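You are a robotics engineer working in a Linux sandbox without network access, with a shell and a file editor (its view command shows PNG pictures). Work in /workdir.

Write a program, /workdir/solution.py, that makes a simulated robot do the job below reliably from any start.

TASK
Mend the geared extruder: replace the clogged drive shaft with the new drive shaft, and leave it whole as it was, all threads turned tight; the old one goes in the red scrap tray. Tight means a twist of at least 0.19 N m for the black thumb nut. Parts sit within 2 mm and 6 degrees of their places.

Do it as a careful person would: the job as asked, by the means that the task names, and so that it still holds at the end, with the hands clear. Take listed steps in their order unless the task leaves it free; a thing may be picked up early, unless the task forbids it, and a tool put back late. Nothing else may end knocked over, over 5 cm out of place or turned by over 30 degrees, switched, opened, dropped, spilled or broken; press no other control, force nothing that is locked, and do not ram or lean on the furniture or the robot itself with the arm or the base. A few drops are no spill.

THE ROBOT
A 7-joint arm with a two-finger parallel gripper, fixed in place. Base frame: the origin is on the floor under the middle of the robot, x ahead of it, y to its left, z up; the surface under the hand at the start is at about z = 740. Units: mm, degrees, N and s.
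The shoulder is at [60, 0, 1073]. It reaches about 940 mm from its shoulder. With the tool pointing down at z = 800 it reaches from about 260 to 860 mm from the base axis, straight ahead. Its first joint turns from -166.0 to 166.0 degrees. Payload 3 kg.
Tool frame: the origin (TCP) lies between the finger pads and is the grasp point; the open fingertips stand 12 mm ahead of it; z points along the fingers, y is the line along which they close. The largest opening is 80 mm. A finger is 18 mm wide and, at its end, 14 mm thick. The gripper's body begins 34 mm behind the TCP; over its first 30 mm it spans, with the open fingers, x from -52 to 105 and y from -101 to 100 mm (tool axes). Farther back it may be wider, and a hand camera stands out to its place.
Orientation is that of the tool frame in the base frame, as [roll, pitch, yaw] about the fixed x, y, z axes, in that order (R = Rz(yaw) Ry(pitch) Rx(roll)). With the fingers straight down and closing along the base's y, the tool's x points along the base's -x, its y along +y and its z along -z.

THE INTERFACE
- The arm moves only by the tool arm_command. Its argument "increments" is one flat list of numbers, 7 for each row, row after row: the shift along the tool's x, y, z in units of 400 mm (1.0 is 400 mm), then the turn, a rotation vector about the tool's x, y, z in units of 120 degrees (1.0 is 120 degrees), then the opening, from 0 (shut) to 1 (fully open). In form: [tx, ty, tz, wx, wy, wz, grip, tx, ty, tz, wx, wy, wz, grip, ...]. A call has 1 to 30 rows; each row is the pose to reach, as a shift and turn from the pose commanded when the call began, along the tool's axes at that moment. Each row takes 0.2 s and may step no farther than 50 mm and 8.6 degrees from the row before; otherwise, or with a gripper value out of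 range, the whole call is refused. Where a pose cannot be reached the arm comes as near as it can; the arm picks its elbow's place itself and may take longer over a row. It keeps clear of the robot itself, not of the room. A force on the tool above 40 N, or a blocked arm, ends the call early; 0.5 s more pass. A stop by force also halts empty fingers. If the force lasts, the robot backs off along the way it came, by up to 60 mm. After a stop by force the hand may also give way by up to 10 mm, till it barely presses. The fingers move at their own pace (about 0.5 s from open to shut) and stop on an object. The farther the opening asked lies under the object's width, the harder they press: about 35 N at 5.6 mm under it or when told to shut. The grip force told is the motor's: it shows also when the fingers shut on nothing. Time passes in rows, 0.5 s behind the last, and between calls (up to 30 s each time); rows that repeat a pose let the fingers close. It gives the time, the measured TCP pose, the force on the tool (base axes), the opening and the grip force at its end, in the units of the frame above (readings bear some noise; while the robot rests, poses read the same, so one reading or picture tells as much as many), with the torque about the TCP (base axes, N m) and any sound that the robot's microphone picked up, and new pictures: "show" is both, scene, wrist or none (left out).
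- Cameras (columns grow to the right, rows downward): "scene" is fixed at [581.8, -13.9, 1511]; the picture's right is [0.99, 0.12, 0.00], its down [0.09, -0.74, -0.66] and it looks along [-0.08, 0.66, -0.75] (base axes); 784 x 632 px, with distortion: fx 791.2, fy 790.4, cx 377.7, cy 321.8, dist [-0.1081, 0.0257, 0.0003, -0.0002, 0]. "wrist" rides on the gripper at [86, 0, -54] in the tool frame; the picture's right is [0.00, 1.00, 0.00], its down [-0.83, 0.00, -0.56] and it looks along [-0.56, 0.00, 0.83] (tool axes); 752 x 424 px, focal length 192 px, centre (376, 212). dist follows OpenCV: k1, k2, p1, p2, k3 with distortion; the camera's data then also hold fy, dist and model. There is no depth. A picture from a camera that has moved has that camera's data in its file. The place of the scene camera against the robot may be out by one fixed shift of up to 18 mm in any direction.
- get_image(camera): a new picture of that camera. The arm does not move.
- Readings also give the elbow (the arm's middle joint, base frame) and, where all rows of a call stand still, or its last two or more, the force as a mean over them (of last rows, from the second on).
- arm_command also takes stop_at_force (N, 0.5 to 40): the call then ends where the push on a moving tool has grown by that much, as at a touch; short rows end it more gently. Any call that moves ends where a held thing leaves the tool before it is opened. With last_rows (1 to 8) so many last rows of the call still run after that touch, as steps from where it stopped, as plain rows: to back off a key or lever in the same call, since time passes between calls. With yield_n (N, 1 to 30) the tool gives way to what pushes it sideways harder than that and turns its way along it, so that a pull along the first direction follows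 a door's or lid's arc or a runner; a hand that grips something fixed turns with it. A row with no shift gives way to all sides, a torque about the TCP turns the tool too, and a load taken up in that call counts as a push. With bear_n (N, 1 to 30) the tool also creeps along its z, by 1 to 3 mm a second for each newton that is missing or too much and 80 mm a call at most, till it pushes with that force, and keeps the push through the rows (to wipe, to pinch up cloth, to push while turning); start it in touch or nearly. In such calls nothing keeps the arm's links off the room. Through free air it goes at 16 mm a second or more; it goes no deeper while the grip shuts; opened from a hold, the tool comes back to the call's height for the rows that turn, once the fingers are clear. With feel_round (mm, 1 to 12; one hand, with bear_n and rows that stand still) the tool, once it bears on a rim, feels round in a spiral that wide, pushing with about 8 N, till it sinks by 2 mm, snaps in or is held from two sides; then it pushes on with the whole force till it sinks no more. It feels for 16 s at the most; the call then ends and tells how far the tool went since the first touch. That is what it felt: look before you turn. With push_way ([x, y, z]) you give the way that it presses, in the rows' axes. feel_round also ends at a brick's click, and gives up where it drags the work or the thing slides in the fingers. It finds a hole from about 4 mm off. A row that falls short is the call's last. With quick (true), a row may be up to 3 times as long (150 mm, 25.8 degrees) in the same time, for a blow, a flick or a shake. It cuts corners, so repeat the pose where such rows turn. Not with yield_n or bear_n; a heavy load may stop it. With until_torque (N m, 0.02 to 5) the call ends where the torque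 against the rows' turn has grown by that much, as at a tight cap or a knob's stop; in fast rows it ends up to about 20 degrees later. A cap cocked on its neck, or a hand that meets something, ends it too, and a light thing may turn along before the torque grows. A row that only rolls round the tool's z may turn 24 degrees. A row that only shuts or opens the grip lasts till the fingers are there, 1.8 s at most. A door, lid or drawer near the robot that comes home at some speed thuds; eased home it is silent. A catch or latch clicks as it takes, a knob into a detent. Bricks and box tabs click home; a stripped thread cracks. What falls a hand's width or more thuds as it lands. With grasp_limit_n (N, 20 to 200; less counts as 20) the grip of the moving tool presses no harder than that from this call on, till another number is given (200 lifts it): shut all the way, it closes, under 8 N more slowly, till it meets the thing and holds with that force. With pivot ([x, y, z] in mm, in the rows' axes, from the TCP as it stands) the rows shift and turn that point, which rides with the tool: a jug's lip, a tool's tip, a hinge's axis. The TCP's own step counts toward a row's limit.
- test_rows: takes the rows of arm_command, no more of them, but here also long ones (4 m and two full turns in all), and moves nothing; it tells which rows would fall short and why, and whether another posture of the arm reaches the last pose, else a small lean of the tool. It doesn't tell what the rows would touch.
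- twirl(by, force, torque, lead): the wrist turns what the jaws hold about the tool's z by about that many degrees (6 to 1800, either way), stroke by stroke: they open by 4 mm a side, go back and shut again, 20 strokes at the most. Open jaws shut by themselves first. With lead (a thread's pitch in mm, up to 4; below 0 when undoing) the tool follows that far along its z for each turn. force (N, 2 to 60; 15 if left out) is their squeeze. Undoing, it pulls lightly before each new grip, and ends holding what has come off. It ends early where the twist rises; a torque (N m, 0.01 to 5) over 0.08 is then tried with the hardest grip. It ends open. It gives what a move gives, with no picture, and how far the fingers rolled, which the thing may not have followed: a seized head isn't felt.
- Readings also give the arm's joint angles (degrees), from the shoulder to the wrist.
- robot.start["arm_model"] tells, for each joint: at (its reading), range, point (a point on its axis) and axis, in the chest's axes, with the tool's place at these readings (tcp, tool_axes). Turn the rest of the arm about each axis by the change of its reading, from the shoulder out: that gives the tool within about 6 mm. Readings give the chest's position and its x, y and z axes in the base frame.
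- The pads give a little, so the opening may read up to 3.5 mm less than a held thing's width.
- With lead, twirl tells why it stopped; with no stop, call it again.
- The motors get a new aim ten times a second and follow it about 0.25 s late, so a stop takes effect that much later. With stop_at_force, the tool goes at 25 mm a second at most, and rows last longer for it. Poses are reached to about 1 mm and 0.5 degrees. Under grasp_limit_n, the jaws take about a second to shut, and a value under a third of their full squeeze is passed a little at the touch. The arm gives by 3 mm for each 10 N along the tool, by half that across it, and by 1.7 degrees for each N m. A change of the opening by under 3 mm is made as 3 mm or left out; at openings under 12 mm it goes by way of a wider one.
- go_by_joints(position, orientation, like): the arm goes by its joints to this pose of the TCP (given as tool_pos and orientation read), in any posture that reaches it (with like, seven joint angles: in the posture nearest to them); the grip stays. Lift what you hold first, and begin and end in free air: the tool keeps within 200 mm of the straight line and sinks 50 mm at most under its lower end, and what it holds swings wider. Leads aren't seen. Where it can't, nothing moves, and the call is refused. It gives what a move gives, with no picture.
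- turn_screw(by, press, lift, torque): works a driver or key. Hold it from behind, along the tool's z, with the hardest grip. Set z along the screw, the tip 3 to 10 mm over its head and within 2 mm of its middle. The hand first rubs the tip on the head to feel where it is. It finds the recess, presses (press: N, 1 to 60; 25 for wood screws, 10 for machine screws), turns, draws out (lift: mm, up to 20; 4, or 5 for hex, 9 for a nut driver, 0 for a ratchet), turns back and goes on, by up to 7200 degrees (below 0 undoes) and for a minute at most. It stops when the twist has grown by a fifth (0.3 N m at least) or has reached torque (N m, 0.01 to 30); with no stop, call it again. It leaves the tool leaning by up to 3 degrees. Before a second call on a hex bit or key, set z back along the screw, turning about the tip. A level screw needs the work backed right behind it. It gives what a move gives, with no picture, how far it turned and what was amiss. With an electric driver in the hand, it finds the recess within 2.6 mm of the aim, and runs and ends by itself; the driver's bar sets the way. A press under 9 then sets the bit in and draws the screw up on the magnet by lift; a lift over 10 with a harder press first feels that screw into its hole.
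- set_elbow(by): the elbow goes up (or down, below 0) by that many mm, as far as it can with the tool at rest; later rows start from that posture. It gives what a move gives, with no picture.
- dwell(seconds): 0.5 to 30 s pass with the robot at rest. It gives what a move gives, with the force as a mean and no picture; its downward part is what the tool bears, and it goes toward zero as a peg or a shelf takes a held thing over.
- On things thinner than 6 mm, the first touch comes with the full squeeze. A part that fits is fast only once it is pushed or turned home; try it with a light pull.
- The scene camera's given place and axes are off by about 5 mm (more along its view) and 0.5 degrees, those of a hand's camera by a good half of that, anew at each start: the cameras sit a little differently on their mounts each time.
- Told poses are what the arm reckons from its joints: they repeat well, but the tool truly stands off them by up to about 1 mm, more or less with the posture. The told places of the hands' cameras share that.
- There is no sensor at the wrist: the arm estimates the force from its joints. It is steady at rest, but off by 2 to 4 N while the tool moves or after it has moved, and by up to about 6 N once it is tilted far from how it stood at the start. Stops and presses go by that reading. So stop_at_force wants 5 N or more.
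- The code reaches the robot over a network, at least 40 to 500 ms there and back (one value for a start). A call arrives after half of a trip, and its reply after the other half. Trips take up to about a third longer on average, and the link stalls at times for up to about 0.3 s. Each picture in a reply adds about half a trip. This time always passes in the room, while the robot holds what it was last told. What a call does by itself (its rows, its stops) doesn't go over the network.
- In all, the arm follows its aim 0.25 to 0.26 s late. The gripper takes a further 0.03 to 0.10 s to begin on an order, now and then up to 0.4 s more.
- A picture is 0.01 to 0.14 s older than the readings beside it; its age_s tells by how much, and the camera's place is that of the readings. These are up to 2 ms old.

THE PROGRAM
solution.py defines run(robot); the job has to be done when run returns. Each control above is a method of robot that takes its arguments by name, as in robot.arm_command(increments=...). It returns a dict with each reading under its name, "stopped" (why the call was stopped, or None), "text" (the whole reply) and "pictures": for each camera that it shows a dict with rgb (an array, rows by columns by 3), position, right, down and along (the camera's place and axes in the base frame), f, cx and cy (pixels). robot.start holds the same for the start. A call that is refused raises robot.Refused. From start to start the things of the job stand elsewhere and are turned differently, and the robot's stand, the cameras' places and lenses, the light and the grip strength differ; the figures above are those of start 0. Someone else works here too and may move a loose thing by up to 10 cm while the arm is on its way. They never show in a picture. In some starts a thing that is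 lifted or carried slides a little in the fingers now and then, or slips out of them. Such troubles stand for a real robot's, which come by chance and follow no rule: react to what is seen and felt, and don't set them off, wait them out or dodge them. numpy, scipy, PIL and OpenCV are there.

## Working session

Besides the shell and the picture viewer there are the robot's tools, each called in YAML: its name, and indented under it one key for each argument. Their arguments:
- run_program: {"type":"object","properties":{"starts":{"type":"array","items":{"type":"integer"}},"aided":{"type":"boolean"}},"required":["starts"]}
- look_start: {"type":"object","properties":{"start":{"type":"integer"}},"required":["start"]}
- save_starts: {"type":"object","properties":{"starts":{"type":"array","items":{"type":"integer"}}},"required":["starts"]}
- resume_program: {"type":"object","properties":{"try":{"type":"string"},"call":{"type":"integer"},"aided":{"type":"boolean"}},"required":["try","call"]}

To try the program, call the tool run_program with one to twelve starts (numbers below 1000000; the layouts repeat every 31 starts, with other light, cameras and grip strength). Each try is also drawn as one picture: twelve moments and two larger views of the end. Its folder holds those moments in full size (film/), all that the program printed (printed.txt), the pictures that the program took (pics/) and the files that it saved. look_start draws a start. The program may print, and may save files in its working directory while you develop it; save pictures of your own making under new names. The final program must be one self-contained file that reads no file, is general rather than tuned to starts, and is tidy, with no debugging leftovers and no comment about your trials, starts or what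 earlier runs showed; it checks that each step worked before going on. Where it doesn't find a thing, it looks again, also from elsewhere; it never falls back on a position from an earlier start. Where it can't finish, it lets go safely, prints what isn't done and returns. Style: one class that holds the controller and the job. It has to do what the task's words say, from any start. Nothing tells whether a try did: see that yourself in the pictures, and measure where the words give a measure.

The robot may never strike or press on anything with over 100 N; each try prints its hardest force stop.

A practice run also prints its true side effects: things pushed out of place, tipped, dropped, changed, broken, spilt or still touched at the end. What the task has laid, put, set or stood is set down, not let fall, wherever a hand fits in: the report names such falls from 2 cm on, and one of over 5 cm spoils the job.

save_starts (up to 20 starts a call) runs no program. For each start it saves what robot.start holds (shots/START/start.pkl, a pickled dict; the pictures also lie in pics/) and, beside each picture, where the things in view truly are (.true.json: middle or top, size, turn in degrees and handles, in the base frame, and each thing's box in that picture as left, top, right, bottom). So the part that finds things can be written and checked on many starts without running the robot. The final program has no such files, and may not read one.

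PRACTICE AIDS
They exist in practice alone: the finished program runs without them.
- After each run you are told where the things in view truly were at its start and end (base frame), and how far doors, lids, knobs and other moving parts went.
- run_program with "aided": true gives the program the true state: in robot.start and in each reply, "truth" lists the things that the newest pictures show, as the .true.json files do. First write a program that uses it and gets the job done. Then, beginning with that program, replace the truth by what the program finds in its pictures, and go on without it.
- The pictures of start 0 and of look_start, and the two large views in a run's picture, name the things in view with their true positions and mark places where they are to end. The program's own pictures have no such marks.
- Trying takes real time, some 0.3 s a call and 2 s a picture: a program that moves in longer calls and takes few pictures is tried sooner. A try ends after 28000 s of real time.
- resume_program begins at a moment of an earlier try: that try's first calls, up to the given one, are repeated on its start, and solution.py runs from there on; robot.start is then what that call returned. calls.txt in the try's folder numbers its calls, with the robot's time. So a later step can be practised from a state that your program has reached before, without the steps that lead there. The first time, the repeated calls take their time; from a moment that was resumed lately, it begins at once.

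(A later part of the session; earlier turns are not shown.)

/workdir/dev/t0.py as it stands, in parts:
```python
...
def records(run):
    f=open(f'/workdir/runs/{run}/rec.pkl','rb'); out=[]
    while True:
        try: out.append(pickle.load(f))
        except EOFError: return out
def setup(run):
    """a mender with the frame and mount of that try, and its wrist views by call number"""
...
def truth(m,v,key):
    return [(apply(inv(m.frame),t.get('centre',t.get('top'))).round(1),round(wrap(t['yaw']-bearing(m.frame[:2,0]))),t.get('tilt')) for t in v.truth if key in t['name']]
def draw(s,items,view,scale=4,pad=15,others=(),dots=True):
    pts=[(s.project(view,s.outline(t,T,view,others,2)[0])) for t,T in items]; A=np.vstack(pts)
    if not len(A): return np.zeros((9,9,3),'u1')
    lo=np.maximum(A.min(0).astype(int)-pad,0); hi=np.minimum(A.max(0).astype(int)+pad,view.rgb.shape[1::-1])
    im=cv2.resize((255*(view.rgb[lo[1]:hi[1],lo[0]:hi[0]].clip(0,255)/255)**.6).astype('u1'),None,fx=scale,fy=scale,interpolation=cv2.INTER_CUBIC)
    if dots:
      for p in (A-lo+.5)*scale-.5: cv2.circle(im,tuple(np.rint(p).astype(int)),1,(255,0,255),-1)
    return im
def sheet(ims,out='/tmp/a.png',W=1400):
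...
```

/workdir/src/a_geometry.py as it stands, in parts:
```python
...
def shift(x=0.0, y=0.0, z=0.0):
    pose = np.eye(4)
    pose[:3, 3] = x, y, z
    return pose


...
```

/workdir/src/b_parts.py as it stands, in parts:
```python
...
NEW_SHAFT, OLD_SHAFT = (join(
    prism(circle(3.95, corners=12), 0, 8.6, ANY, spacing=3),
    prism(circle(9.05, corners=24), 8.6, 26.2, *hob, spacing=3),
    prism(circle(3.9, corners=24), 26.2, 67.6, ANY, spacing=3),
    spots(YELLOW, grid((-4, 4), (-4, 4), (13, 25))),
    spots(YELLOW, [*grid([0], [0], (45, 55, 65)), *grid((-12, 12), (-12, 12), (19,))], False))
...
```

run_program:
  starts: [1,13,16,11,23,12,18,30]
  aided: true

```text
start 1: the program ran to its end; ended at 1077 s after 223 calls; force stops 0; side effects: none; picture: runs/035_start1/film.png
truly, at the start (base frame, mm): idler bearing middle [472.0, -614.0, 775.0], turned -135.0 degrees; new drive shaft middle [353.0, -661.0, 775.0], turned -140.0 degrees; green bearing cover middle [488.0, -629.0, 791.0], turned -135.0 degrees; small white gear middle [517.0, -658.0, 807.0], turned -45.0 degrees; big white gear middle [488.0, -629.0, 808.0], turned -135.0 degrees; black thumb nut middle [532.0, -585.0, 803.0], turned -135.0 degrees; black thumb nut middle [444.0, -673.0, 803.0], turned -135.0 degrees; clogged drive shaft middle [488.0, -629.0, 790.0], turned -135.0 degrees; red scrap tray top [354.0, -785.0, 744.0], turned -135.0 degrees
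truly, at the end (base frame, mm): idler bearing middle [472.0, -614.0, 775.0], turned -135.0 degrees; new drive shaft middle [488.0, -630.0, 790.0], turned -145.0 degrees; green bearing cover middle [488.0, -630.0, 791.0], turned -135.0 degrees; small white gear middle [517.0, -658.0, 807.0], turned -45.0 degrees; big white gear middle [488.0, -630.0, 808.0], turned -136.0 degrees; black thumb nut middle [532.0, -585.0, 803.0], turned -15.0 degrees; black thumb nut middle [444.0, -673.0, 803.0], turned 46.0 degrees; clogged drive shaft middle [354.0, -787.0, 753.0], turned -135.0 degrees; red scrap tray top [354.0, -786.0, 744.0], turned -135.0 degrees; orange shaft holder middle [619.0, -520.0, 747.0], turned -135.0 degrees; leaflet middle [703.0, -744.0, 873.0], turned -142.0 degrees; red scrap tray middle [354.0, -786.0, 754.0], turned -135.0 degrees; narrow terminal block middle [718.0, -399.0, 754.0], turned -135.0 degrees; wide terminal block middle [742.0, -375.0, 754.0], turned -135.0 degrees; white thumb nut middle [799.0, -453.0, 747.0], turned -135.0 degrees; white plug holder middle [757.0, -361.0, 745.0], turned -135.0 degrees
truly, parts that move: brown pizza box inner wall turns from 90 (shut) to 0 (open) degrees: 0 at the start, 0 to 0 on the way, 0 at the end; brown pizza box wall top turns from 90 (shut) to 0 (open) degrees: -0 at the start, -0 to -0 on the way, -0 at the end; brown pizza box left front ear turns from 90 (shut) to 0 (open) degrees: -0 at the start, -0 to -0 on the way, -0 at the end; brown pizza box front wall turns from 90 (shut) to 0 (open) degrees: -0 at the start, -0 to -0 on the way, -0 at the end; brown pizza box right front ear turns from 90 (shut) to 0 (open) degrees: -0 at the start, -0 to -0 on the way, -0 at the end
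The extruder is mended.
t 1076.9 calls 223 cpu 73

start 13: the program ran to its end; ended at 278 s after 48 calls; force stops 0; side effects: none; picture: runs/035_start13/film.png
truly, at the start (base frame, mm): idler bearing middle [50.0, 618.0, 775.0], turned 0.0 degrees; new drive shaft middle [56.0, 803.0, 775.0], turned 23.0 degrees; green bearing cover middle [50.0, 640.0, 791.0], turned 0.0 degrees; small white gear middle [50.0, 681.0, 807.0], turned 90.0 degrees; big white gear middle [50.0, 640.0, 808.0], turned 0.0 degrees; black thumb nut middle [-12.0, 640.0, 803.0], turned 0.0 degrees; black thumb nut middle [112.0, 640.0, 803.0], turned 0.0 degrees; clogged drive shaft middle [50.0, 640.0, 790.0], turned 0.0 degrees; red scrap tray top [255.0, 655.0, 744.0], turned 0.0 degrees
truly, at the end (base frame, mm): idler bearing middle [50.0, 618.0, 775.0], turned 0.0 degrees; new drive shaft middle [56.0, 803.0, 775.0], turned 23.0 degrees; green bearing cover middle [50.0, 640.0, 791.0], turned 0.0 degrees; small white gear middle [50.0, 681.0, 807.0], turned 90.0 degrees; big white gear middle [50.0, 537.0, 752.0], turned 0.0 degrees; black thumb nut middle [112.0, 640.0, 803.0], turned 0.0 degrees; clogged drive shaft middle [50.0, 640.0, 790.0], turned 0.0 degrees; red scrap tray top [255.0, 655.0, 744.0], turned 0.0 degrees; orange shaft holder middle [-120.0, 655.0, 747.0], turned 0.0 degrees; narrow terminal block middle [-276.0, 640.0, 754.0], turned 0.0 degrees; red scrap tray middle [255.0, 655.0, 754.0], turned 0.0 degrees; leaflet middle [19.0, 945.0, 873.0], turned -4.0 degrees; wide terminal block middle [-310.0, 640.0, 754.0], turned 0.0 degrees; white thumb nut middle [-295.0, 735.0, 747.0], turned 0.0 degrees; white plug holder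 middle [-330.0, 640.0, 745.0], turned 0.0 degrees; white thumb nut middle [-355.0, 735.0, 747.0], turned 0.0 degrees
truly, parts that move: brown pizza box inner wall turns from 90 (shut) to 0 (open) degrees: 0 at the start, 0 to 0 on the way, 0 at the end
Trying again: the arm fell short of a pose.
Trying again: the arm fell short of a pose.
Trying again: the arm fell short of a pose.
Trying again: the arm fell short of a pose.
Trying again: the arm fell short of a pose.
Trying again: the arm fell short of a pose.
Trying again: the arm fell short of a pose.
Giving up: the left thumb nut can't be brought to its place. Not done: take off the left thumb nut; take off the right thumb nut; take off the bearing cover; scrap the clogged drive shaft; put in the new drive shaft; put on the bearing cover; put on the left thumb nut; tighten the left thumb nut; put on the right thumb nut; tighten the right thumb nut; put on the big gear.
t 278.3 calls 48 cpu 51

start 16: the program ran to its end; ended at 1061 s after 229 calls; force stops 0; side effects: none; picture: runs/035_start16/film.png
truly, at the start (base frame, mm): idler bearing middle [100.0, 668.0, 775.0], turned 0.0 degrees; new drive shaft middle [-130.0, 637.0, 775.0], turned 130.0 degrees; green bearing cover middle [100.0, 690.0, 791.0], turned 0.0 degrees; small white gear middle [100.0, 731.0, 807.0], turned 90.0 degrees; big white gear middle [100.0, 690.0, 808.0], turned 0.0 degrees; black thumb nut middle [38.0, 690.0, 803.0], turned 0.0 degrees; black thumb nut middle [162.0, 690.0, 803.0], turned 0.0 degrees; clogged drive shaft middle [100.0, 690.0, 790.0], turned 0.0 degrees; red scrap tray top [305.0, 705.0, 744.0], turned 0.0 degrees; orange shaft holder middle [-70.0, 705.0, 747.0], turned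 0.0 degrees
truly, at the end (base frame, mm): idler bearing middle [100.0, 668.0, 775.0], turned 0.0 degrees; new drive shaft middle [100.0, 690.0, 790.0], turned 111.0 degrees; green bearing cover middle [100.0, 691.0, 791.0], turned 0.0 degrees; small white gear middle [100.0, 731.0, 807.0], turned 90.0 degrees; big white gear middle [100.0, 690.0, 808.0], turned 0.0 degrees; black thumb nut middle [38.0, 690.0, 803.0], turned 120.0 degrees; black thumb nut middle [162.0, 690.0, 803.0], turned 150.0 degrees; clogged drive shaft middle [304.0, 702.0, 753.0], turned 0.0 degrees; red scrap tray top [305.0, 705.0, 744.0], turned 0.0 degrees; orange shaft holder middle [-70.0, 705.0, 747.0], turned 0.0 degrees; red scrap tray middle [305.0, 705.0, 754.0], turned 0.0 degrees; leaflet middle [47.0, 992.0, 873.0], turned -5.0 degrees; narrow terminal block middle [-226.0, 690.0, 754.0], turned 0.0 degrees; wide terminal block middle [-260.0, 690.0, 754.0], turned 0.0 degrees; white thumb nut middle [-245.0, 785.0, 747.0], turned 0.0 degrees; white plug holder middle [-280.0, 690.0, 745.0], turned 0.0 degrees
truly, parts that move: brown pizza box inner wall turns from 90 (shut) to 0 (open) degrees: 0 at the start, 0 to 0 on the way, 0 at the end; brown pizza box wall top turns from 90 (shut) to 0 (open) degrees: -0 at the start, -0 to -0 on the way, -0 at the end; brown pizza box left front ear turns from 90 (shut) to 0 (open) degrees: -0 at the start, -0 to -0 on the way, -0 at the end; brown pizza box front wall turns from 90 (shut) to 0 (open) degrees: -0 at the start, -0 to -0 on the way, -0 at the end; brown pizza box right front ear turns from 90 (shut) to 0 (open) degrees: -0 at the start, -0 to -0 on the way, -0 at the end
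The extruder is mended.
t 1061.4 calls 229 cpu 73

start 11: the program ran to its end; ended at 1187 s after 240 calls; force stops 0; side effects: none; picture: runs/035_start11/film.png
truly, at the start (base frame, mm): idler bearing middle [0.0, 668.0, 775.0], turned 0.0 degrees; new drive shaft middle [26.0, 523.0, 775.0], turned 92.0 degrees; green bearing cover middle [0.0, 690.0, 791.0], turned 0.0 degrees; small white gear middle [0.0, 731.0, 807.0], turned 90.0 degrees; big white gear middle [0.0, 690.0, 808.0], turned 0.0 degrees; black thumb nut middle [-62.0, 690.0, 803.0], turned 0.0 degrees; black thumb nut middle [62.0, 690.0, 803.0], turned 0.0 degrees; clogged drive shaft middle [0.0, 690.0, 790.0], turned 0.0 degrees; red scrap tray top [205.0, 705.0, 744.0], turned 0.0 degrees
truly, at the end (base frame, mm): idler bearing middle [0.0, 668.0, 775.0], turned 0.0 degrees; new drive shaft middle [0.0, 690.0, 790.0], turned 65.0 degrees; green bearing cover middle [1.0, 690.0, 791.0], turned 0.0 degrees; small white gear middle [0.0, 731.0, 807.0], turned 90.0 degrees; big white gear middle [0.0, 690.0, 808.0], turned 0.0 degrees; black thumb nut middle [-62.0, 690.0, 803.0], turned -91.0 degrees; black thumb nut middle [62.0, 690.0, 803.0], turned 175.0 degrees; clogged drive shaft middle [206.0, 702.0, 753.0], turned 0.0 degrees; red scrap tray top [205.0, 705.0, 744.0], turned 0.0 degrees; orange shaft holder middle [-170.0, 705.0, 747.0], turned 0.0 degrees; red scrap tray middle [205.0, 705.0, 754.0], turned 0.0 degrees; leaflet middle [-94.0, 975.0, 873.0], turned 5.0 degrees; narrow terminal block middle [-326.0, 690.0, 754.0], turned 0.0 degrees; wide terminal block middle [-360.0, 690.0, 754.0], turned 0.0 degrees; white thumb nut middle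 [-345.0, 785.0, 747.0], turned 0.0 degrees; white plug holder middle [-380.0, 690.0, 745.0], turned 0.0 degrees
truly, parts that move: brown pizza box inner wall turns from 90 (shut) to 0 (open) degrees: 0 at the start, 0 to 0 on the way, 0 at the end; brown pizza box wall top turns from 90 (shut) to 0 (open) degrees: -0 at the start, -0 to -0 on the way, -0 at the end; brown pizza box left front ear turns from 90 (shut) to 0 (open) degrees: -0 at the start, -0 to -0 on the way, -0 at the end; brown pizza box front wall turns from 90 (shut) to 0 (open) degrees: -0 at the start, -0 to -0 on the way, -0 at the end; brown pizza box left side turns from 90 (shut) to 0 (open) degrees: 0 at the start, 0 to 0 on the way, 0 at the end
The extruder is mended.
t 1187.2 calls 240 cpu 76

start 23: the program ran to its end; ended at 1106 s after 232 calls; force stops 0; side effects: none; picture: runs/035_start23/film.png
truly, at the start (base frame, mm): idler bearing middle [543.0, 543.0, 775.0], turned -45.0 degrees; new drive shaft middle [661.0, 583.0, 775.0], turned 133.0 degrees; green bearing cover middle [559.0, 559.0, 791.0], turned -45.0 degrees; small white gear middle [587.0, 587.0, 807.0], turned 45.0 degrees; big white gear middle [559.0, 559.0, 808.0], turned -45.0 degrees; black thumb nut middle [515.0, 602.0, 803.0], turned -45.0 degrees; black thumb nut middle [602.0, 515.0, 803.0], turned -45.0 degrees; clogged drive shaft middle [559.0, 559.0, 790.0], turned -45.0 degrees; red scrap tray top [714.0, 424.0, 744.0], turned -45.0 degrees
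truly, at the end (base frame, mm): idler bearing middle [543.0, 543.0, 775.0], turned -51.0 degrees; new drive shaft middle [544.0, 571.0, 778.0], turned -121.0 degrees; green bearing cover middle [559.0, 559.0, 791.0], turned -45.0 degrees; small white gear middle [587.0, 587.0, 807.0], turned 45.0 degrees; big white gear middle [559.0, 558.0, 808.0], turned -44.0 degrees; black thumb nut middle [515.0, 602.0, 803.0], turned 124.0 degrees; black thumb nut middle [602.0, 515.0, 803.0], turned 107.0 degrees; clogged drive shaft middle [712.0, 421.0, 753.0], turned -45.0 degrees; red scrap tray top [714.0, 424.0, 744.0], turned -45.0 degrees; orange shaft holder middle [449.0, 689.0, 747.0], turned -45.0 degrees; leaflet middle [658.0, 784.0, 873.0], turned -44.0 degrees; red scrap tray middle [714.0, 424.0, 754.0], turned -45.0 degrees; narrow terminal block middle [328.0, 789.0, 754.0], turned -45.0 degrees; wide terminal block middle [304.0, 813.0, 754.0], turned -45.0 degrees; white thumb nut middle [382.0, 870.0, 747.0], turned -45.0 degrees; white plug holder middle [290.0, 827.0, 745.0], turned -45.0 degrees
truly, parts that move: brown pizza box inner wall turns from 90 (shut) to 0 (open) degrees: 0 at the start, 0 to 0 on the way, 0 at the end; brown pizza box wall top turns from 90 (shut) to 0 (open) degrees: -0 at the start, -0 to -0 on the way, -0 at the end; brown pizza box left front ear turns from 90 (shut) to 0 (open) degrees: -0 at the start, -0 to -0 on the way, -0 at the end; brown pizza box front wall turns from 90 (shut) to 0 (open) degrees: -0 at the start, -0 to -0 on the way, -0 at the end; brown pizza box left side turns from 90 (shut) to 0 (open) degrees: 0 at the start, 0 to 0 on the way, 0 at the end
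The extruder is mended.
t 1105.8 calls 232 cpu 76

start 12: the program ran to its end; ended at 288 s after 48 calls; force stops 0; side effects: none; picture: runs/035_start12/film.png
truly, at the start (base frame, mm): idler bearing middle [508.0, 437.0, 775.0], turned -45.0 degrees; new drive shaft middle [542.0, 635.0, 775.0], turned -129.0 degrees; green bearing cover middle [523.0, 453.0, 791.0], turned -45.0 degrees; small white gear middle [552.0, 481.0, 807.0], turned 45.0 degrees; big white gear middle [523.0, 453.0, 808.0], turned -45.0 degrees; black thumb nut middle [479.0, 496.0, 803.0], turned -45.0 degrees; black thumb nut middle [567.0, 409.0, 803.0], turned -45.0 degrees; clogged drive shaft middle [523.0, 453.0, 790.0], turned -45.0 degrees; red scrap tray top [605.0, 549.0, 744.0], turned -145.0 degrees
truly, at the end (base frame, mm): idler bearing middle [508.0, 437.0, 775.0], turned -45.0 degrees; new drive shaft middle [542.0, 635.0, 775.0], turned -129.0 degrees; green bearing cover middle [523.0, 453.0, 791.0], turned -45.0 degrees; small white gear middle [552.0, 481.0, 807.0], turned 45.0 degrees; big white gear middle [448.0, 381.0, 752.0], turned -45.0 degrees; black thumb nut middle [391.0, 454.0, 747.0], turned 45.0 degrees; black thumb nut middle [567.0, 409.0, 803.0], turned -45.0 degrees; clogged drive shaft middle [523.0, 453.0, 790.0], turned -45.0 degrees; red scrap tray top [605.0, 549.0, 744.0], turned -145.0 degrees; orange shaft holder middle [414.0, 583.0, 747.0], turned -45.0 degrees; red scrap tray middle [605.0, 549.0, 754.0], turned -145.0 degrees; narrow terminal block middle [293.0, 683.0, 754.0], turned -45.0 degrees; leaflet middle [694.0, 713.0, 873.0], turned -48.0 degrees; wide terminal block middle [269.0,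 707.0, 754.0], turned -45.0 degrees; white thumb nut middle [346.0, 764.0, 747.0], turned -45.0 degrees; white plug holder middle [255.0, 721.0, 745.0], turned -45.0 degrees
truly, parts that move: brown pizza box inner wall turns from 90 (shut) to 0 (open) degrees: 0 at the start, 0 to 0 on the way, 0 at the end
Trying again: the arm fell short of a pose.
Trying again: the arm fell short of a pose.
Trying again: the arm fell short of a pose.
Trying again: the arm fell short of a pose.
Trying again: the arm fell short of a pose.
Trying again: the arm fell short of a pose.
Trying again: the arm fell short of a pose.
Giving up: the left thumb nut can't be brought to its place. Not done: take off the left thumb nut; take off the right thumb nut; take off the bearing cover; scrap the clogged drive shaft; put in the new drive shaft; put on the bearing cover; put on the left thumb nut; tighten the left thumb nut; put on the right thumb nut; tighten the right thumb nut; put on the big gear.
t 287.9 calls 48 cpu 56

start 18: the program ran to its end; ended at 281 s after 48 calls; force stops 0; side effects: none; picture: runs/035_start18/film.png
truly, at the start (base frame, mm): idler bearing middle [568.0, 100.0, 775.0], turned -90.0 degrees; new drive shaft middle [496.0, 286.0, 775.0], turned 70.0 degrees; green bearing cover middle [590.0, 100.0, 791.0], turned -90.0 degrees; small white gear middle [631.0, 100.0, 807.0], turned 0.0 degrees; big white gear middle [590.0, 100.0, 808.0], turned -90.0 degrees; black thumb nut middle [590.0, 162.0, 803.0], turned -90.0 degrees; black thumb nut middle [590.0, 38.0, 803.0], turned -90.0 degrees; clogged drive shaft middle [590.0, 100.0, 790.0], turned -90.0 degrees; red scrap tray top [711.0, 40.0, 744.0], turned 5.0 degrees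; brown pizza box right front ear middle [404.0, -334.0, 741.0], turned to -0.0 degrees (shut 90.0, open 0.0); brown pizza box inner wall middle [510.0, -279.0, 741.0], turned to 0.0 degrees (shut 90.0, open 0.0); brown pizza box wall top middle [510.0, -307.0, 741.0], turned to -0.0 degrees (shut 90.0, open 0.0); brown pizza box front wall middle [510.0, -335.0, 741.0], turned to -0.0 degrees (shut 90.0, open 0.0); brown pizza box right side middle [404.0, -446.0, 741.0], turned to 0.0 degrees (shut 90.0, open 0.0); brown pizza box left front ear middle [616.0, -334.0, 741.0], turned to -0.0 degrees (shut 90.0, open 0.0); brown pizza box middle [510.0, -446.0, 741.0], turned -180.0 degrees
truly, at the end (base frame, mm): idler bearing middle [568.0, 100.0, 775.0], turned -90.0 degrees; new drive shaft middle [496.0, 286.0, 775.0], turned 70.0 degrees; green bearing cover middle [590.0, 100.0, 791.0], turned -90.0 degrees; small white gear middle [631.0, 100.0, 807.0], turned 0.0 degrees; big white gear middle [485.0, 101.0, 752.0], turned -85.0 degrees; black thumb nut middle [488.0, 184.0, 747.0], turned -173.0 degrees; black thumb nut middle [590.0, 38.0, 803.0], turned -90.0 degrees; clogged drive shaft middle [590.0, 100.0, 790.0], turned -90.0 degrees; red scrap tray top [711.0, 40.0, 744.0], turned 5.0 degrees; orange shaft holder middle [605.0, 270.0, 747.0], turned -90.0 degrees; red scrap tray middle [711.0, 40.0, 754.0], turned 5.0 degrees; narrow terminal block middle [590.0, 426.0, 754.0], turned -90.0 degrees; wide terminal block middle [590.0, 460.0, 754.0], turned -90.0 degrees; white thumb nut middle [685.0, 445.0, 747.0], turned -90.0 degrees; white plug holder middle [590.0, 480.0, 745.0], turned -90.0 degrees; leaflet middle [899.0, 167.0, 873.0],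 turned -81.0 degrees
truly, parts that move: brown pizza box right front ear turns from 90 (shut) to 0 (open) degrees: -0 at the start, -0 to -0 on the way, -0 at the end; brown pizza box inner wall turns from 90 (shut) to 0 (open) degrees: 0 at the start, 0 to 0 on the way, 0 at the end; brown pizza box wall top turns from 90 (shut) to 0 (open) degrees: -0 at the start, -0 to -0 on the way, -0 at the end; brown pizza box front wall turns from 90 (shut) to 0 (open) degrees: -0 at the start, -0 to -0 on the way, -0 at the end; brown pizza box right side turns from 90 (shut) to 0 (open) degrees: 0 at the start, 0 to 0 on the way, 0 at the end; brown pizza box left front ear turns from 90 (shut) to 0 (open) degrees: -0 at the start, -0 to -0 on the way, -0 at the end
Trying again: the arm fell short of a pose.
Trying again: the arm fell short of a pose.
Trying again: the arm fell short of a pose.
Trying again: the arm fell short of a pose.
Trying again: the arm fell short of a pose.
Trying again: the arm fell short of a pose.
Trying again: the arm fell short of a pose.
Giving up: the left thumb nut can't be brought to its place. Not done: take off the left thumb nut; take off the right thumb nut; take off the bearing cover; scrap the clogged drive shaft; put in the new drive shaft; put on the bearing cover; put on the left thumb nut; tighten the left thumb nut; put on the right thumb nut; tighten the right thumb nut; put on the big gear.
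t 281.1 calls 48 cpu 52

start 30: the program ran to its end; ended at 566 s after 99 calls; force stops 0; side effects: none; picture: runs/035_start30/film.png
truly, at the start (base frame, mm): idler bearing middle [472.0, 472.0, 775.0], turned -45.0 degrees; new drive shaft middle [576.0, 546.0, 775.0], turned 3.0 degrees; green bearing cover middle [488.0, 488.0, 791.0], turned -45.0 degrees; small white gear middle [517.0, 517.0, 807.0], turned 45.0 degrees; big white gear middle [488.0, 488.0, 808.0], turned -45.0 degrees; black thumb nut middle [444.0, 532.0, 803.0], turned -45.0 degrees; black thumb nut middle [532.0, 444.0, 803.0], turned -45.0 degrees; clogged drive shaft middle [488.0, 488.0, 790.0], turned -45.0 degrees; red scrap tray top [404.0, 426.0, 744.0], turned 61.0 degrees
truly, at the end (base frame, mm): idler bearing middle [472.0, 472.0, 775.0], turned -45.0 degrees; new drive shaft middle [576.0, 546.0, 775.0], turned 3.0 degrees; green bearing cover middle [312.0, 368.0, 745.0], turned -45.0 degrees; small white gear middle [517.0, 517.0, 807.0], turned 45.0 degrees; big white gear middle [500.0, 329.0, 752.0], turned -44.0 degrees; black thumb nut middle [325.0, 524.0, 747.0], turned -134.0 degrees; black thumb nut middle [413.0, 327.0, 747.0], turned 143.0 degrees; clogged drive shaft middle [405.0, 425.0, 753.0], turned 61.0 degrees; red scrap tray top [405.0, 426.0, 744.0], turned 61.0 degrees; red scrap tray middle [405.0, 426.0, 754.0], turned 61.0 degrees; orange shaft holder middle [378.0, 619.0, 747.0], turned -45.0 degrees; leaflet middle [697.0, 686.0, 873.0], turned -46.0 degrees; narrow terminal block middle [257.0, 718.0, 754.0], turned -45.0 degrees; wide terminal block middle [233.0, 742.0, 754.0], turned -45.0 degrees;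 white thumb nut middle [311.0, 799.0, 747.0], turned -45.0 degrees; white plug holder middle [219.0, 757.0, 745.0], turned -45.0 degrees
truly, parts that move: brown pizza box inner wall turns from 90 (shut) to 0 (open) degrees: 0 at the start, 0 to 0 on the way, 0 at the end; brown pizza box wall top turns from 90 (shut) to 0 (open) degrees: -0 at the start, -0 to -0 on the way, -0 at the end; brown pizza box front wall turns from 90 (shut) to 0 (open) degrees: -0 at the start, -0 to -0 on the way, -0 at the end; brown pizza box left front ear turns from 90 (shut) to 0 (open) degrees: -0 at the start, -0 to -0 on the way, -0 at the end
Trying again: the clogged drive shaft isn't in the tray.
Giving up: no pose of the hand is both in reach and clear. Not done: scrap the clogged drive shaft; put in the new drive shaft; put on the bearing cover; put on the left thumb nut; tighten the left thumb nut; put on the right thumb nut; tighten the right thumb nut; put on the big gear.
t 566.3 calls 99 cpu 95
```

```bash
cd /workdir/dev; sed -n '36,52p' ../runs/035_start18/log.txt | cut -c1-220; python3 - <<'E'
from t0 import *
for run in ('035_start18','035_start13'):
  for i,(n,k,o) in enumerate(records(run)):
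    if 33<=i<=44 and n!='get_image': print(i,n,len(k.get('increments',[]))//7,o['joint angles'],o['tool_pos'],o['orientation'],[l for l in o['text'].split('\n') if 'reach' in l or 'stopped' in l])
E
./lg 035_start23 170 | sed -n '/CARRY new/,/CARRY left/p'; ./lg 035_start30 170 | sed -n '/CARRY clog/,$p'
```

```text
29 t91    move>follow arm_c [-61.4  -0.6 105.8] q7 29.6 F [1.9, -2.6, 0.4] op 40.7  
30 t91 CONFIRM left thumb nut [0.56, 0.56, 0.57, 0.55] [-61.9  -0.5  56. ] yaw 2.0 lean 0.0 err [-0.9 -0.6  0.9] true yaw -0 tilt 0
31 t93    move>follow arm_c [-61.4  -0.7 105.9] q7 29.6 F [1.9, -2.6, 0.3] op 40.7  
32 t96    lower>follow arm_c [-61.3  -0.8  70.3] q7 32.8 F [0.8, -1.7, 0.1] op 40.7  
33 t160    pick>unscrew twirl [-61.4   0.   73.4] q7 -192.6 F [0.5, -0.1, 0.3] op 40.7  ['fingers rolled: -950.0']
34 t231    pick>unscrew twirl [-61.7   0.1  76.6] q7 -196.3 F [1.2, -1.3, 1.0] op 40.7  ['fingers rolled: -900.0']
35 t261    pick>unscrew twirl [-61.4   0.   82.7] q7 -197.3 F [1.2, -1.2, -0.9] op 25.5 it has come off its thread and is still held ['fingers rolled: -360.0']
36 t262    pick>set_jaws arm_c [-61.5   0.   82.6] q7 -197.3 F [1.2, -1.3, -0.9] op 25.5  
37 t264    move>follow arm_c [-61.3  -0.1  92. ] q7 -198.0 F [1.0, -0.7, -1.4] op 25.5  
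38 t266    move>follow arm_c [-80.7 -46.8  93.1] q7 -208.7 F [1.1, -1.2, 0.8] op 25.5  [' 7 at its end (1 is at the shoulder); short by 4.0 mm and 2.0 degrees)']
39 t267    move>follow arm_c [-80.9 -46.9  93. ] q7 -208.5 F [-0.1, -2.0, 0.0] op 25.5  [' 7 at its end (1 is at the shoulder); short by 8.0 mm and 6.0 degrees)']
40 t268    move>follow arm_c [-81.1 -47.1  92.8] q7 -208.5 F [0.0, -2.0, -0.1] op 25.5  [' 7 at its end (1 is at the shoulder); short by 9.0 mm and 6.0 degrees)']
41 t269    move>follow arm_c [-81.  -47.1  92.8] q7 -208.5 F [-0.1, -1.9, -0.1] op 25.5  [' 7 at its end (1 is at the shoulder); short by 9.0 mm and 6.0 degrees)']
42 t271    move>follow arm_c [-81.1 -47.1  92.8] q7 -208.5 F [0.0, -2.0, -0.1] op 25.5  [' 7 at its end (1 is at the shoulder); short by 9.0 mm and 6.0 degrees)']
43 t272    move>follow arm_c [-81.1 -47.1  92.8] q7 -208.5 F [-0.1, -1.9, -0.1] op 25.5  [' 7 at its end (1 is at the shoulder); short by 9.0 mm and 6.0 degrees)']
44 t273    move>follow arm_c [-81.1 -47.1  92.8] q7 -208.5 F [-0.1, -1.9, -0.1] op 25.5  [' 7 at its end (1 is at the shoulder); short by 9.0 mm and 6.0 degrees)']
45 t274    move>follow arm_c [-81.1 -47.1  92.8] q7 -208.5 F [-0.1, -1.9, -0.1] op 25.5  [' 7 at its end (1 is at the shoulder); short by 9.0 mm and 6.0 degrees)']
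33 twirl 0 [-38.0, 43.7, 53.9, 122.2, -55.3, 42.6, -192.6] [589.9, 162.4, 813.8] [179.5, -0.4, 65.6] []
34 twirl 0 [-34.3, 39.8, 49.8, 122.8, -49.2, 39.7, -196.3] [590.0, 162.7, 817.0] [179.9, -0.5, 65.7] []
35 twirl 0 [-34.4, 38.7, 50.0, 123.1, -47.7, 39.9, -197.3] [589.9, 162.4, 823.1] [179.9, -0.4, 65.8] ['stopped: it has come off its thread and is still held']
36 arm_command 3 [-34.4, 38.7, 50.0, 123.1, -47.7, 39.9, -197.3] [589.9, 162.5, 823.0] [179.9, -0.5, 65.8] []
37 arm_command 2 [-35.3, 37.7, 51.3, 123.4, -46.5, 40.5, -198.0] [589.8, 162.3, 832.4] [180.0, -0.4, 65.8] []
38 arm_command 10 [-57.3, 77.6, 81.3, 127.3, -85.3, 75.5, -208.7] [543.1, 181.7, 833.5] [179.8, -0.1, 97.2] ['out of reach, approached as far as the arm can: row 5 (row 5: joint 7 at its end (1 is at the shoulder); short by 4.0 mm and 2.0 degrees)']
39 arm_command 6 [-58.3, 85.3, 84.1, 127.3, -89.9, 82.3, -208.5] [543.0, 181.9, 833.4] [179.9, -0.1, 97.2] ['out of reach, approached as far as the arm can: row 1 (row 1: joint 7 at its end (1 is at the shoulder); short by 8.0 mm and 6.0 degrees)']
40 arm_command 6 [-58.2, 85.3, 84.0, 127.3, -89.9, 82.3, -208.5] [542.8, 182.1, 833.2] [179.9, -0.1, 97.3] ['out of reach, approached as far as the arm can: row 1 (row 1: joint 7 at its end (1 is at the shoulder); short by 9.0 mm and 6.0 degrees)']
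41 arm_command 6 [-58.2, 85.3, 84.0, 127.3, -89.9, 82.3, -208.5] [542.8, 182.0, 833.2] [179.9, -0.1, 97.3] ['out of reach, approached as far as the arm can: row 1 (row 1: joint 7 at its end (1 is at the shoulder); short by 9.0 mm and 6.0 degrees)']
42 arm_command 6 [-58.2, 85.3, 84.0, 127.3, -89.9, 82.3, -208.5] [542.8, 182.1, 833.2] [179.9, -0.1, 97.3] ['out of reach, approached as far as the arm can: row 1 (row 1: joint 7 at its end (1 is at the shoulder); short by 9.0 mm and 6.0 degrees)']
43 arm_command 6 [-58.2, 85.3, 84.0, 127.3, -89.9, 82.3, -208.5] [542.8, 182.1, 833.2] [179.9, -0.1, 97.3] ['out of reach, approached as far as the arm can: row 1 (row 1: joint 7 at its end (1 is at the shoulder); short by 9.0 mm and 6.0 degrees)']
44 arm_command 6 [-58.2, 85.3, 84.0, 127.3, -89.9, 82.3, -208.5] [542.8, 182.1, 833.2] [179.9, -0.1, 97.3] ['out of reach, approached as far as the arm can: row 1 (row 1: joint 7 at its end (1 is at the shoulder); short by 9.0 mm and 6.0 degrees)']
33 twirl 0 [49.5, 55.7, 53.5, 101.9, -56.1, 52.7, -192.9] [-12.6, 640.2, 812.5] [179.7, -0.6, 141.2] []
34 twirl 0 [48.1, 56.7, 55.2, 101.9, -56.8, 53.7, -193.2] [-11.5, 639.2, 814.9] [-179.7, -0.9, 141.4] []
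35 twirl 0 [47.7, 56.4, 56.0, 101.8, -56.2, 54.6, -193.6] [-12.1, 639.8, 821.6] [-179.4, -0.9, 141.5] ['stopped: it has come off its thread and is still held']
36 arm_command 3 [47.7, 56.4, 56.0, 101.8, -56.2, 54.6, -193.6] [-12.1, 639.8, 821.5] [-179.4, -0.9, 141.5] []
37 arm_command 2 [47.2, 55.6, 56.8, 102.1, -55.5, 55.3, -193.9] [-12.2, 639.7, 831.5] [-179.4, -0.9, 141.5] []
38 arm_command 18 [34.3, 83.7, 81.7, 103.7, -84.9, 80.1, -208.8] [-15.1, 621.8, 831.7] [-179.3, -0.8, 165.8] ['out of reach, approached as far as the arm can: row 4 (row 4: joint 7 at its end (1 is at the shoulder); short by 3.0 mm and 4.0 degrees)']
39 arm_command 14 [33.4, 90.2, 86.0, 104.1, -90.7, 85.8, -208.7] [-15.6, 621.0, 831.9] [-179.7, -0.5, 166.2] ['out of reach, approached as far as the arm can: row 1 (row 1: joint 7 at its end (1 is at the shoulder); short by 5.0 mm and 7.0 degrees)']
40 arm_command 14 [33.4, 90.2, 85.9, 104.1, -90.7, 85.8, -208.7] [-15.8, 620.8, 831.5] [-179.7, -0.5, 166.2] ['out of reach, approached as far as the arm can: row 1 (row 1: joint 7 at its end (1 is at the shoulder); short by 6.0 mm and 7.0 degrees)']
41 arm_command 14 [33.4, 90.2, 85.9, 104.1, -90.7, 85.8, -208.7] [-15.8, 620.8, 831.5] [-179.7, -0.5, 166.2] ['out of reach, approached as far as the arm can: row 1 (row 1: joint 7 at its end (1 is at the shoulder); short by 6.0 mm and 7.0 degrees)']
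42 arm_command 14 [33.4, 90.2, 85.9, 104.1, -90.7, 85.8, -208.7] [-15.8, 620.8, 831.5] [-179.7, -0.5, 166.2] ['out of reach, approached as far as the arm can: row 1 (row 1: joint 7 at its end (1 is at the shoulder); short by 6.0 mm and 7.0 degrees)']
43 arm_command 14 [33.4, 90.2, 85.9, 104.1, -90.7, 85.8, -208.7] [-15.8, 620.8, 831.5] [-179.7, -0.5, 166.2] ['out of reach, approached as far as the arm can: row 1 (row 1: joint 7 at its end (1 is at the shoulder); short by 6.0 mm and 7.0 degrees)']
44 arm_command 14 [33.4, 90.2, 85.9, 104.1, -90.7, 85.8, -208.7] [-15.8, 620.8, 831.5] [-179.7, -0.5, 166.2] ['out of reach, approached as far as the arm can: row 1 (row 1: joint 7 at its end (1 is at the shoulder); short by 6.0 mm and 7.0 degrees)']
96 t561 CARRY new shaft fit_shaft
99 t569 CONFIRM new shaft [0.51, 0.51] [56. 92.3 0. ] yaw -0.0 lean 0.0 err [ 1.4 3.5 -0.7] true yaw 178 tilt 0
101 t574 low [55.9 92.6 60.5] q7 22.4 F [2.1, -0.5, -0.9] op 21.2 
106 t581 GRIP new shaft [0.57, 0.55, 0.58, 0.53, 0.53] moved [0. 0. 0.] [-0. -0. -0.] err [0.1 4.5 0.2] true yaw -177 tilt 0
109 t587 low [-0.4 2.7 76.1] q7 13.4 F [3.2, 0.2, 0.4] op 6.2 TOUCH 
112 t590 CONFIRM new shaft [0.52, 0.55] [-0. 2.1 16. ] yaw 14.9 lean 0.0 err [0.7 3.8 0.3] true yaw -179 tilt 0
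112 t590 CARRY bearing cover fit_cover
115 t595 CONFIRM bearing cover [0.68, 0.68, 0.67, 0.68] [ -99.7 -148.5 0. ] yaw -30.2 lean 0.0 err [ 0.1 1.6 -0.2] true yaw -30 tilt 0
117 t601 low [-130.8 -130.2 12.8] q7 -28.3 F [0.7, 0.3, -1.2] op 46.1 
121 t607 GRIP bearing cover [0.65, 0.28, 0.28, 0.66, 0.1] moved [ 0.7 -0.7 -0.2] [ 0.1 -0.1 0. ] err [ 0.2 1.1 -0.3] true yaw -0 tilt 0
124 t613 low [-36.8 0. 79. ] q7 -72.1 F [0.1, 0.3, -1.1] op 31.6 TOUCH 
126 t615 GRIP bearing cover [0.65, 0.65, 0.66, 0.65, 0.59] moved [-0.2 0.1 0.4] [-0.1 -0.1 0. ] err [ 0.3 0.9 -1.2] true yaw -0 tilt 0
129 t621 low [-36.7 -0.1 79.5] q7 -72.1 F [-2.8, -0.4, -0.6] op 31.6 TOUCH 
131 t622 GRIP bearing cover [0.64, 0.64, 0.64, 0.64, 0.57] moved [-0.1 0. 0.2] [-0. -0. 0.] err [ 0.3 1.4 -1.3] true yaw -0 tilt 0
134 t629 low [-36.4 1.1 80.5] q7 -72.2 F [-1.0, -0.6, -0.2] op 31.6 TOUCH 
136 t630 GRIP bearing cover [0.58, 0.59, 0.18, 0.55, 0.53] moved [-0.4 -0.1 -0.6] [0. 3.3 0. ] err [-0.2 1.1 -0.1] true yaw -0 tilt 4
139 t636 low [-37.4 0.2 79.8] q7 -73.5 F [-0.7, -1.3, -1.1] op 31.6 TOUCH 
141 t638 GRIP bearing cover [0.59, 0.59, 0.55, 0.14, 0.56] moved [-0.1 0.1 0.1] [ 0. -0.2 -0. ] err [ 0.3 1.2 -0.8] true yaw -1 tilt 0
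144 t645 low [-37.5 -0.5 59.8] q7 -73.9 F [0.8, -0.5, -0.9] op 31.6 TOUCH 
147 t648 CONFIRM bearing cover [0.65, 0.65, 0.64, 0.65] [-0.4 -0.2 46. ] yaw -0.4 lean 0.0 err [-0.3 0.8 -1.2] true yaw -0 tilt 1
147 t648 CARRY left nut fit_nut
77 t517 CARRY clogged shaft scrap
80 t521 CONFIRM clogged shaft [0.53, 0.53] [-0.4 1.4 16. ] yaw -0.0 lean 0.0 err [-0.1 1.9 0.3] true yaw 0 tilt 0
82 t526 low [-1. 1.4 71.6] q7 -0.1 F [1.2, 0.1, 1.4] op 21.6 
87 t535 CONFIRM scrap tray [0.52, 0.63, 0.52, 0.5] [ -13.6 -103.1 0. ] yaw 106.4 lean 0.0 err [ 2.2 0.7 12.8] true yaw 106 tilt 0
89 t536 GRIP clogged shaft [0.66, 0.68, 0.69, 0.6, 0.55] moved [ 0. -0. 0.] [ 0. 0. -0.] err [-0.7 -0.3 -1.2] true yaw 106 tilt 45
90 t541 low [ -20.9 -105.7 43.5] q7 -31.8 F [0.1, -1.5, 1.0] op 6.2 TOUCH 
95 t550 SPOT clogged shaft [0.3, 0.33, 0.4, 0.4, 0.0, 0.37, 0.29, 0.28] [ -5.9 -57.8 10.2] yaw -5.0 lean 93.6 err [-25.8 48.8 -5.2] true yaw 106 tilt 90
98 t558 SPOT clogged shaft [0.28, 0.4, 0.3, 0.37, 0.27, 0.37, 0.31, 0.3] [-39.5 -65.4 10.2] yaw -160.1 lean 94.1 err [ 7.5 49.5 -5.4] true yaw 106 tilt 90
```

```bash
cd /workdir/dev; python3 - <<'E'
from t0 import *
m,V=setup('035_start23'); last=None
for k,v in V.items():
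    t=truth(m,v,'new drive')
    s=str(t)
    if t and s!=last and k>95: print(k,t)
    last=s
print(m.mount)
ims=[]
for k in (99,112,121,126,147):
    v=V[k]; T=m.frame@shift(z=16) if k>99 else m.frame@shift(56,92.3,0)
    ims.append(draw(m,[(NEW_SHAFT,T)],v,3,45))
m,V=setup('035_start30')
ims+=[cv2.resize((255*(V[k].rgb[60:330,230:530].clip(0,255)/255)**.6).astype('u1'),None,fx=2,fy=2,interpolation=cv2.INTER_CUBIC) for k in (95,98)]
sheet(ims)
E
grep "CONFIRM clog\|CONFIRM new\|FRAME" ../runs/035*/log.txt | cut -c9-190
```

```text
106 [(array([-0. , -2.4, 95.2]), -177, 0)]
112 [(array([-0.7, -1.7, 50.2]), -179, 0)]
131 [(array([-0. , -1. , 50.2]), -179, 0)]
136 [(array([-22. ,  -5.9,  40.2]), -64, 79)]
147 [(array([-21.2,  -5.2,  39.2]), -72, 79)]
181 [(array([-21.2,  -3.8,  39.2]), -75, 81)]
215 [(array([-19.8,  -2.4,  38.2]), -76, 81)]
[-2.09 -1.1   0.35  0.11 -0.12 -0.31]
035_start1/log.txt:13 t34 FRAME [ 488.03 -630.24  740.2 ] -135.05 [-1.86 -2.98  0.36 -0.13 -0.06 -0.06] CARD [-81.2 141.4   0. ] yaw -7.1 lean 0.0
035_start1/log.txt:81 t527 CONFIRM clogged drive shaft [0.55, 0.55] [ 0.2  0.4 16. ] yaw -0.0 lean 0.0 err [1.  1.3 0.7] true yaw 0 tilt 0
035_start1/log.txt:99 t560 CONFIRM new drive shaft [0.42, 0.42] [118.5 -70.8   0. ] yaw -0.0 lean 0.0 err [ 1.2  2.9 -0.3] true yaw -5 tilt 0
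035_start1/log.txt:111 t581 CONFIRM new drive shaft [0.5, 0.49] [ 0.6  0.6 16. ] yaw 0.1 lean 0.0 err [1.5 1.5 0.7] true yaw -15 tilt 0
035_start11/log.txt:31 t60 FRAME [  1.44 691.26 740.7 ] -0.11 [ 0.35  0.58  4.48  0.06 -0.05  0.4 ] CARD [  1.8 202.4   0. ] yaw 5.4 lean 0.0
035_start11/log.txt:98 t544 CONFIRM clogged drive shaft [0.49, 0.49] [-0.4  1.  16. ] yaw -0.0 lean 0.0 err [1.1 2.3 1.2] true yaw 0 tilt 0
035_start11/log.txt:116 t576 CONFIRM new drive shaft [0.51, 0.51] [  25.8 -166.1    0. ] yaw -0.0 lean 0.0 err [0.9 2.1 0.2] true yaw 92 tilt 0
035_start11/log.txt:128 t594 CONFIRM new drive shaft [0.43, 0.43] [-0.2  1.1 16. ] yaw -0.1 lean 0.0 err [1.3 2.4 1.2] true yaw 87 tilt 0
035_start12/log.txt:13 t33 FRAME [524.18 452.56 740.2 ] -45.05 [-2.11 -4.64  2.29 -0.33 -0.05  0.11] CARD [-13.3 211.8   0. ] yaw -3.1 lean 0.0
035_start13/log.txt:13 t34 FRAME [ 50.18 639.05 740.1 ] 0.05 [-2.19 -2.89  2.   -0.18  0.02  0.03] CARD [-41.6 214.5   0. ] yaw -4.1 lean 0.0
035_start16/log.txt:13 t34 FRAME [ 99.59 689.76 740.3 ] 0.09 [ 4.52 -1.27 -3.51  0.24  0.09  0.09] CARD [-40.3 209.5   0. ] yaw -5.6 lean 0.0
035_start16/log.txt:80 t508 CONFIRM clogged drive shaft [0.62, 0.62] [ 0.6  1.3 16. ] yaw 0.0 lean 0.0 err [0.2 1.  0.8] true yaw -0 tilt 0
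035_start16/log.txt:98 t541 CONFIRM new drive shaft [0.42, 0.43] [-230.8  -51.7    0. ] yaw 0.0 lean 0.0 err [-1.1  0.7 -0.2] true yaw 130 tilt 0
035_start16/log.txt:111 t562 CONFIRM new drive shaft [0.42, 0.41] [ 0.1  0.5 16. ] yaw -29.8 lean 0.0 err [-0.3  0.3  0.8] true yaw 103 tilt 0
035_start18/log.txt:13 t36 FRAME [589.87 101.04 740.4 ] -90.0 [ 1.35  0.39  0.05 -0.01 -0.35  0.13] CARD [ 34.3 232.8   0. ] yaw 8.5 lean 0.0
035_start23/log.txt:13 t38 FRAME [559.73 558.69 739.8 ] -44.95 [-2.09 -1.1   0.35  0.11 -0.12 -0.31] CARD [-88.8 137.3   0. ] yaw 0.8 lean 0.0
035_start23/log.txt:81 t535 CONFIRM clogged drive shaft [0.48, 0.48] [-0.2  1.3 16. ] yaw -0.0 lean 0.0 err [0.6 1.6 0.3] true yaw -0 tilt 0
035_start23/log.txt:99 t569 CONFIRM new drive shaft [0.51, 0.51] [56.  92.3  0. ] yaw -0.0 lean 0.0 err [ 1.4  3.5 -0.7] true yaw 178 tilt 0
035_start23/log.txt:112 t590 CONFIRM new drive shaft [0.52, 0.55] [-0.   2.1 16. ] yaw 14.9 lean 0.0 err [0.7 3.8 0.3] true yaw -179 tilt 0
035_start30/log.txt:13 t35 FRAME [488.55 488.18 739.8 ] -45.01 [-4.42 -0.54  6.21 -0.01  0.03  0.09] CARD [  1.1 197.    0. ] yaw -1.2 lean 0.0
035_start30/log.txt:80 t521 CONFIRM clogged drive shaft [0.53, 0.53] [-0.4  1.4 16. ] yaw -0.0 lean 0.0 err [-0.1  1.9  0.3] true yaw 0 tilt 0
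```

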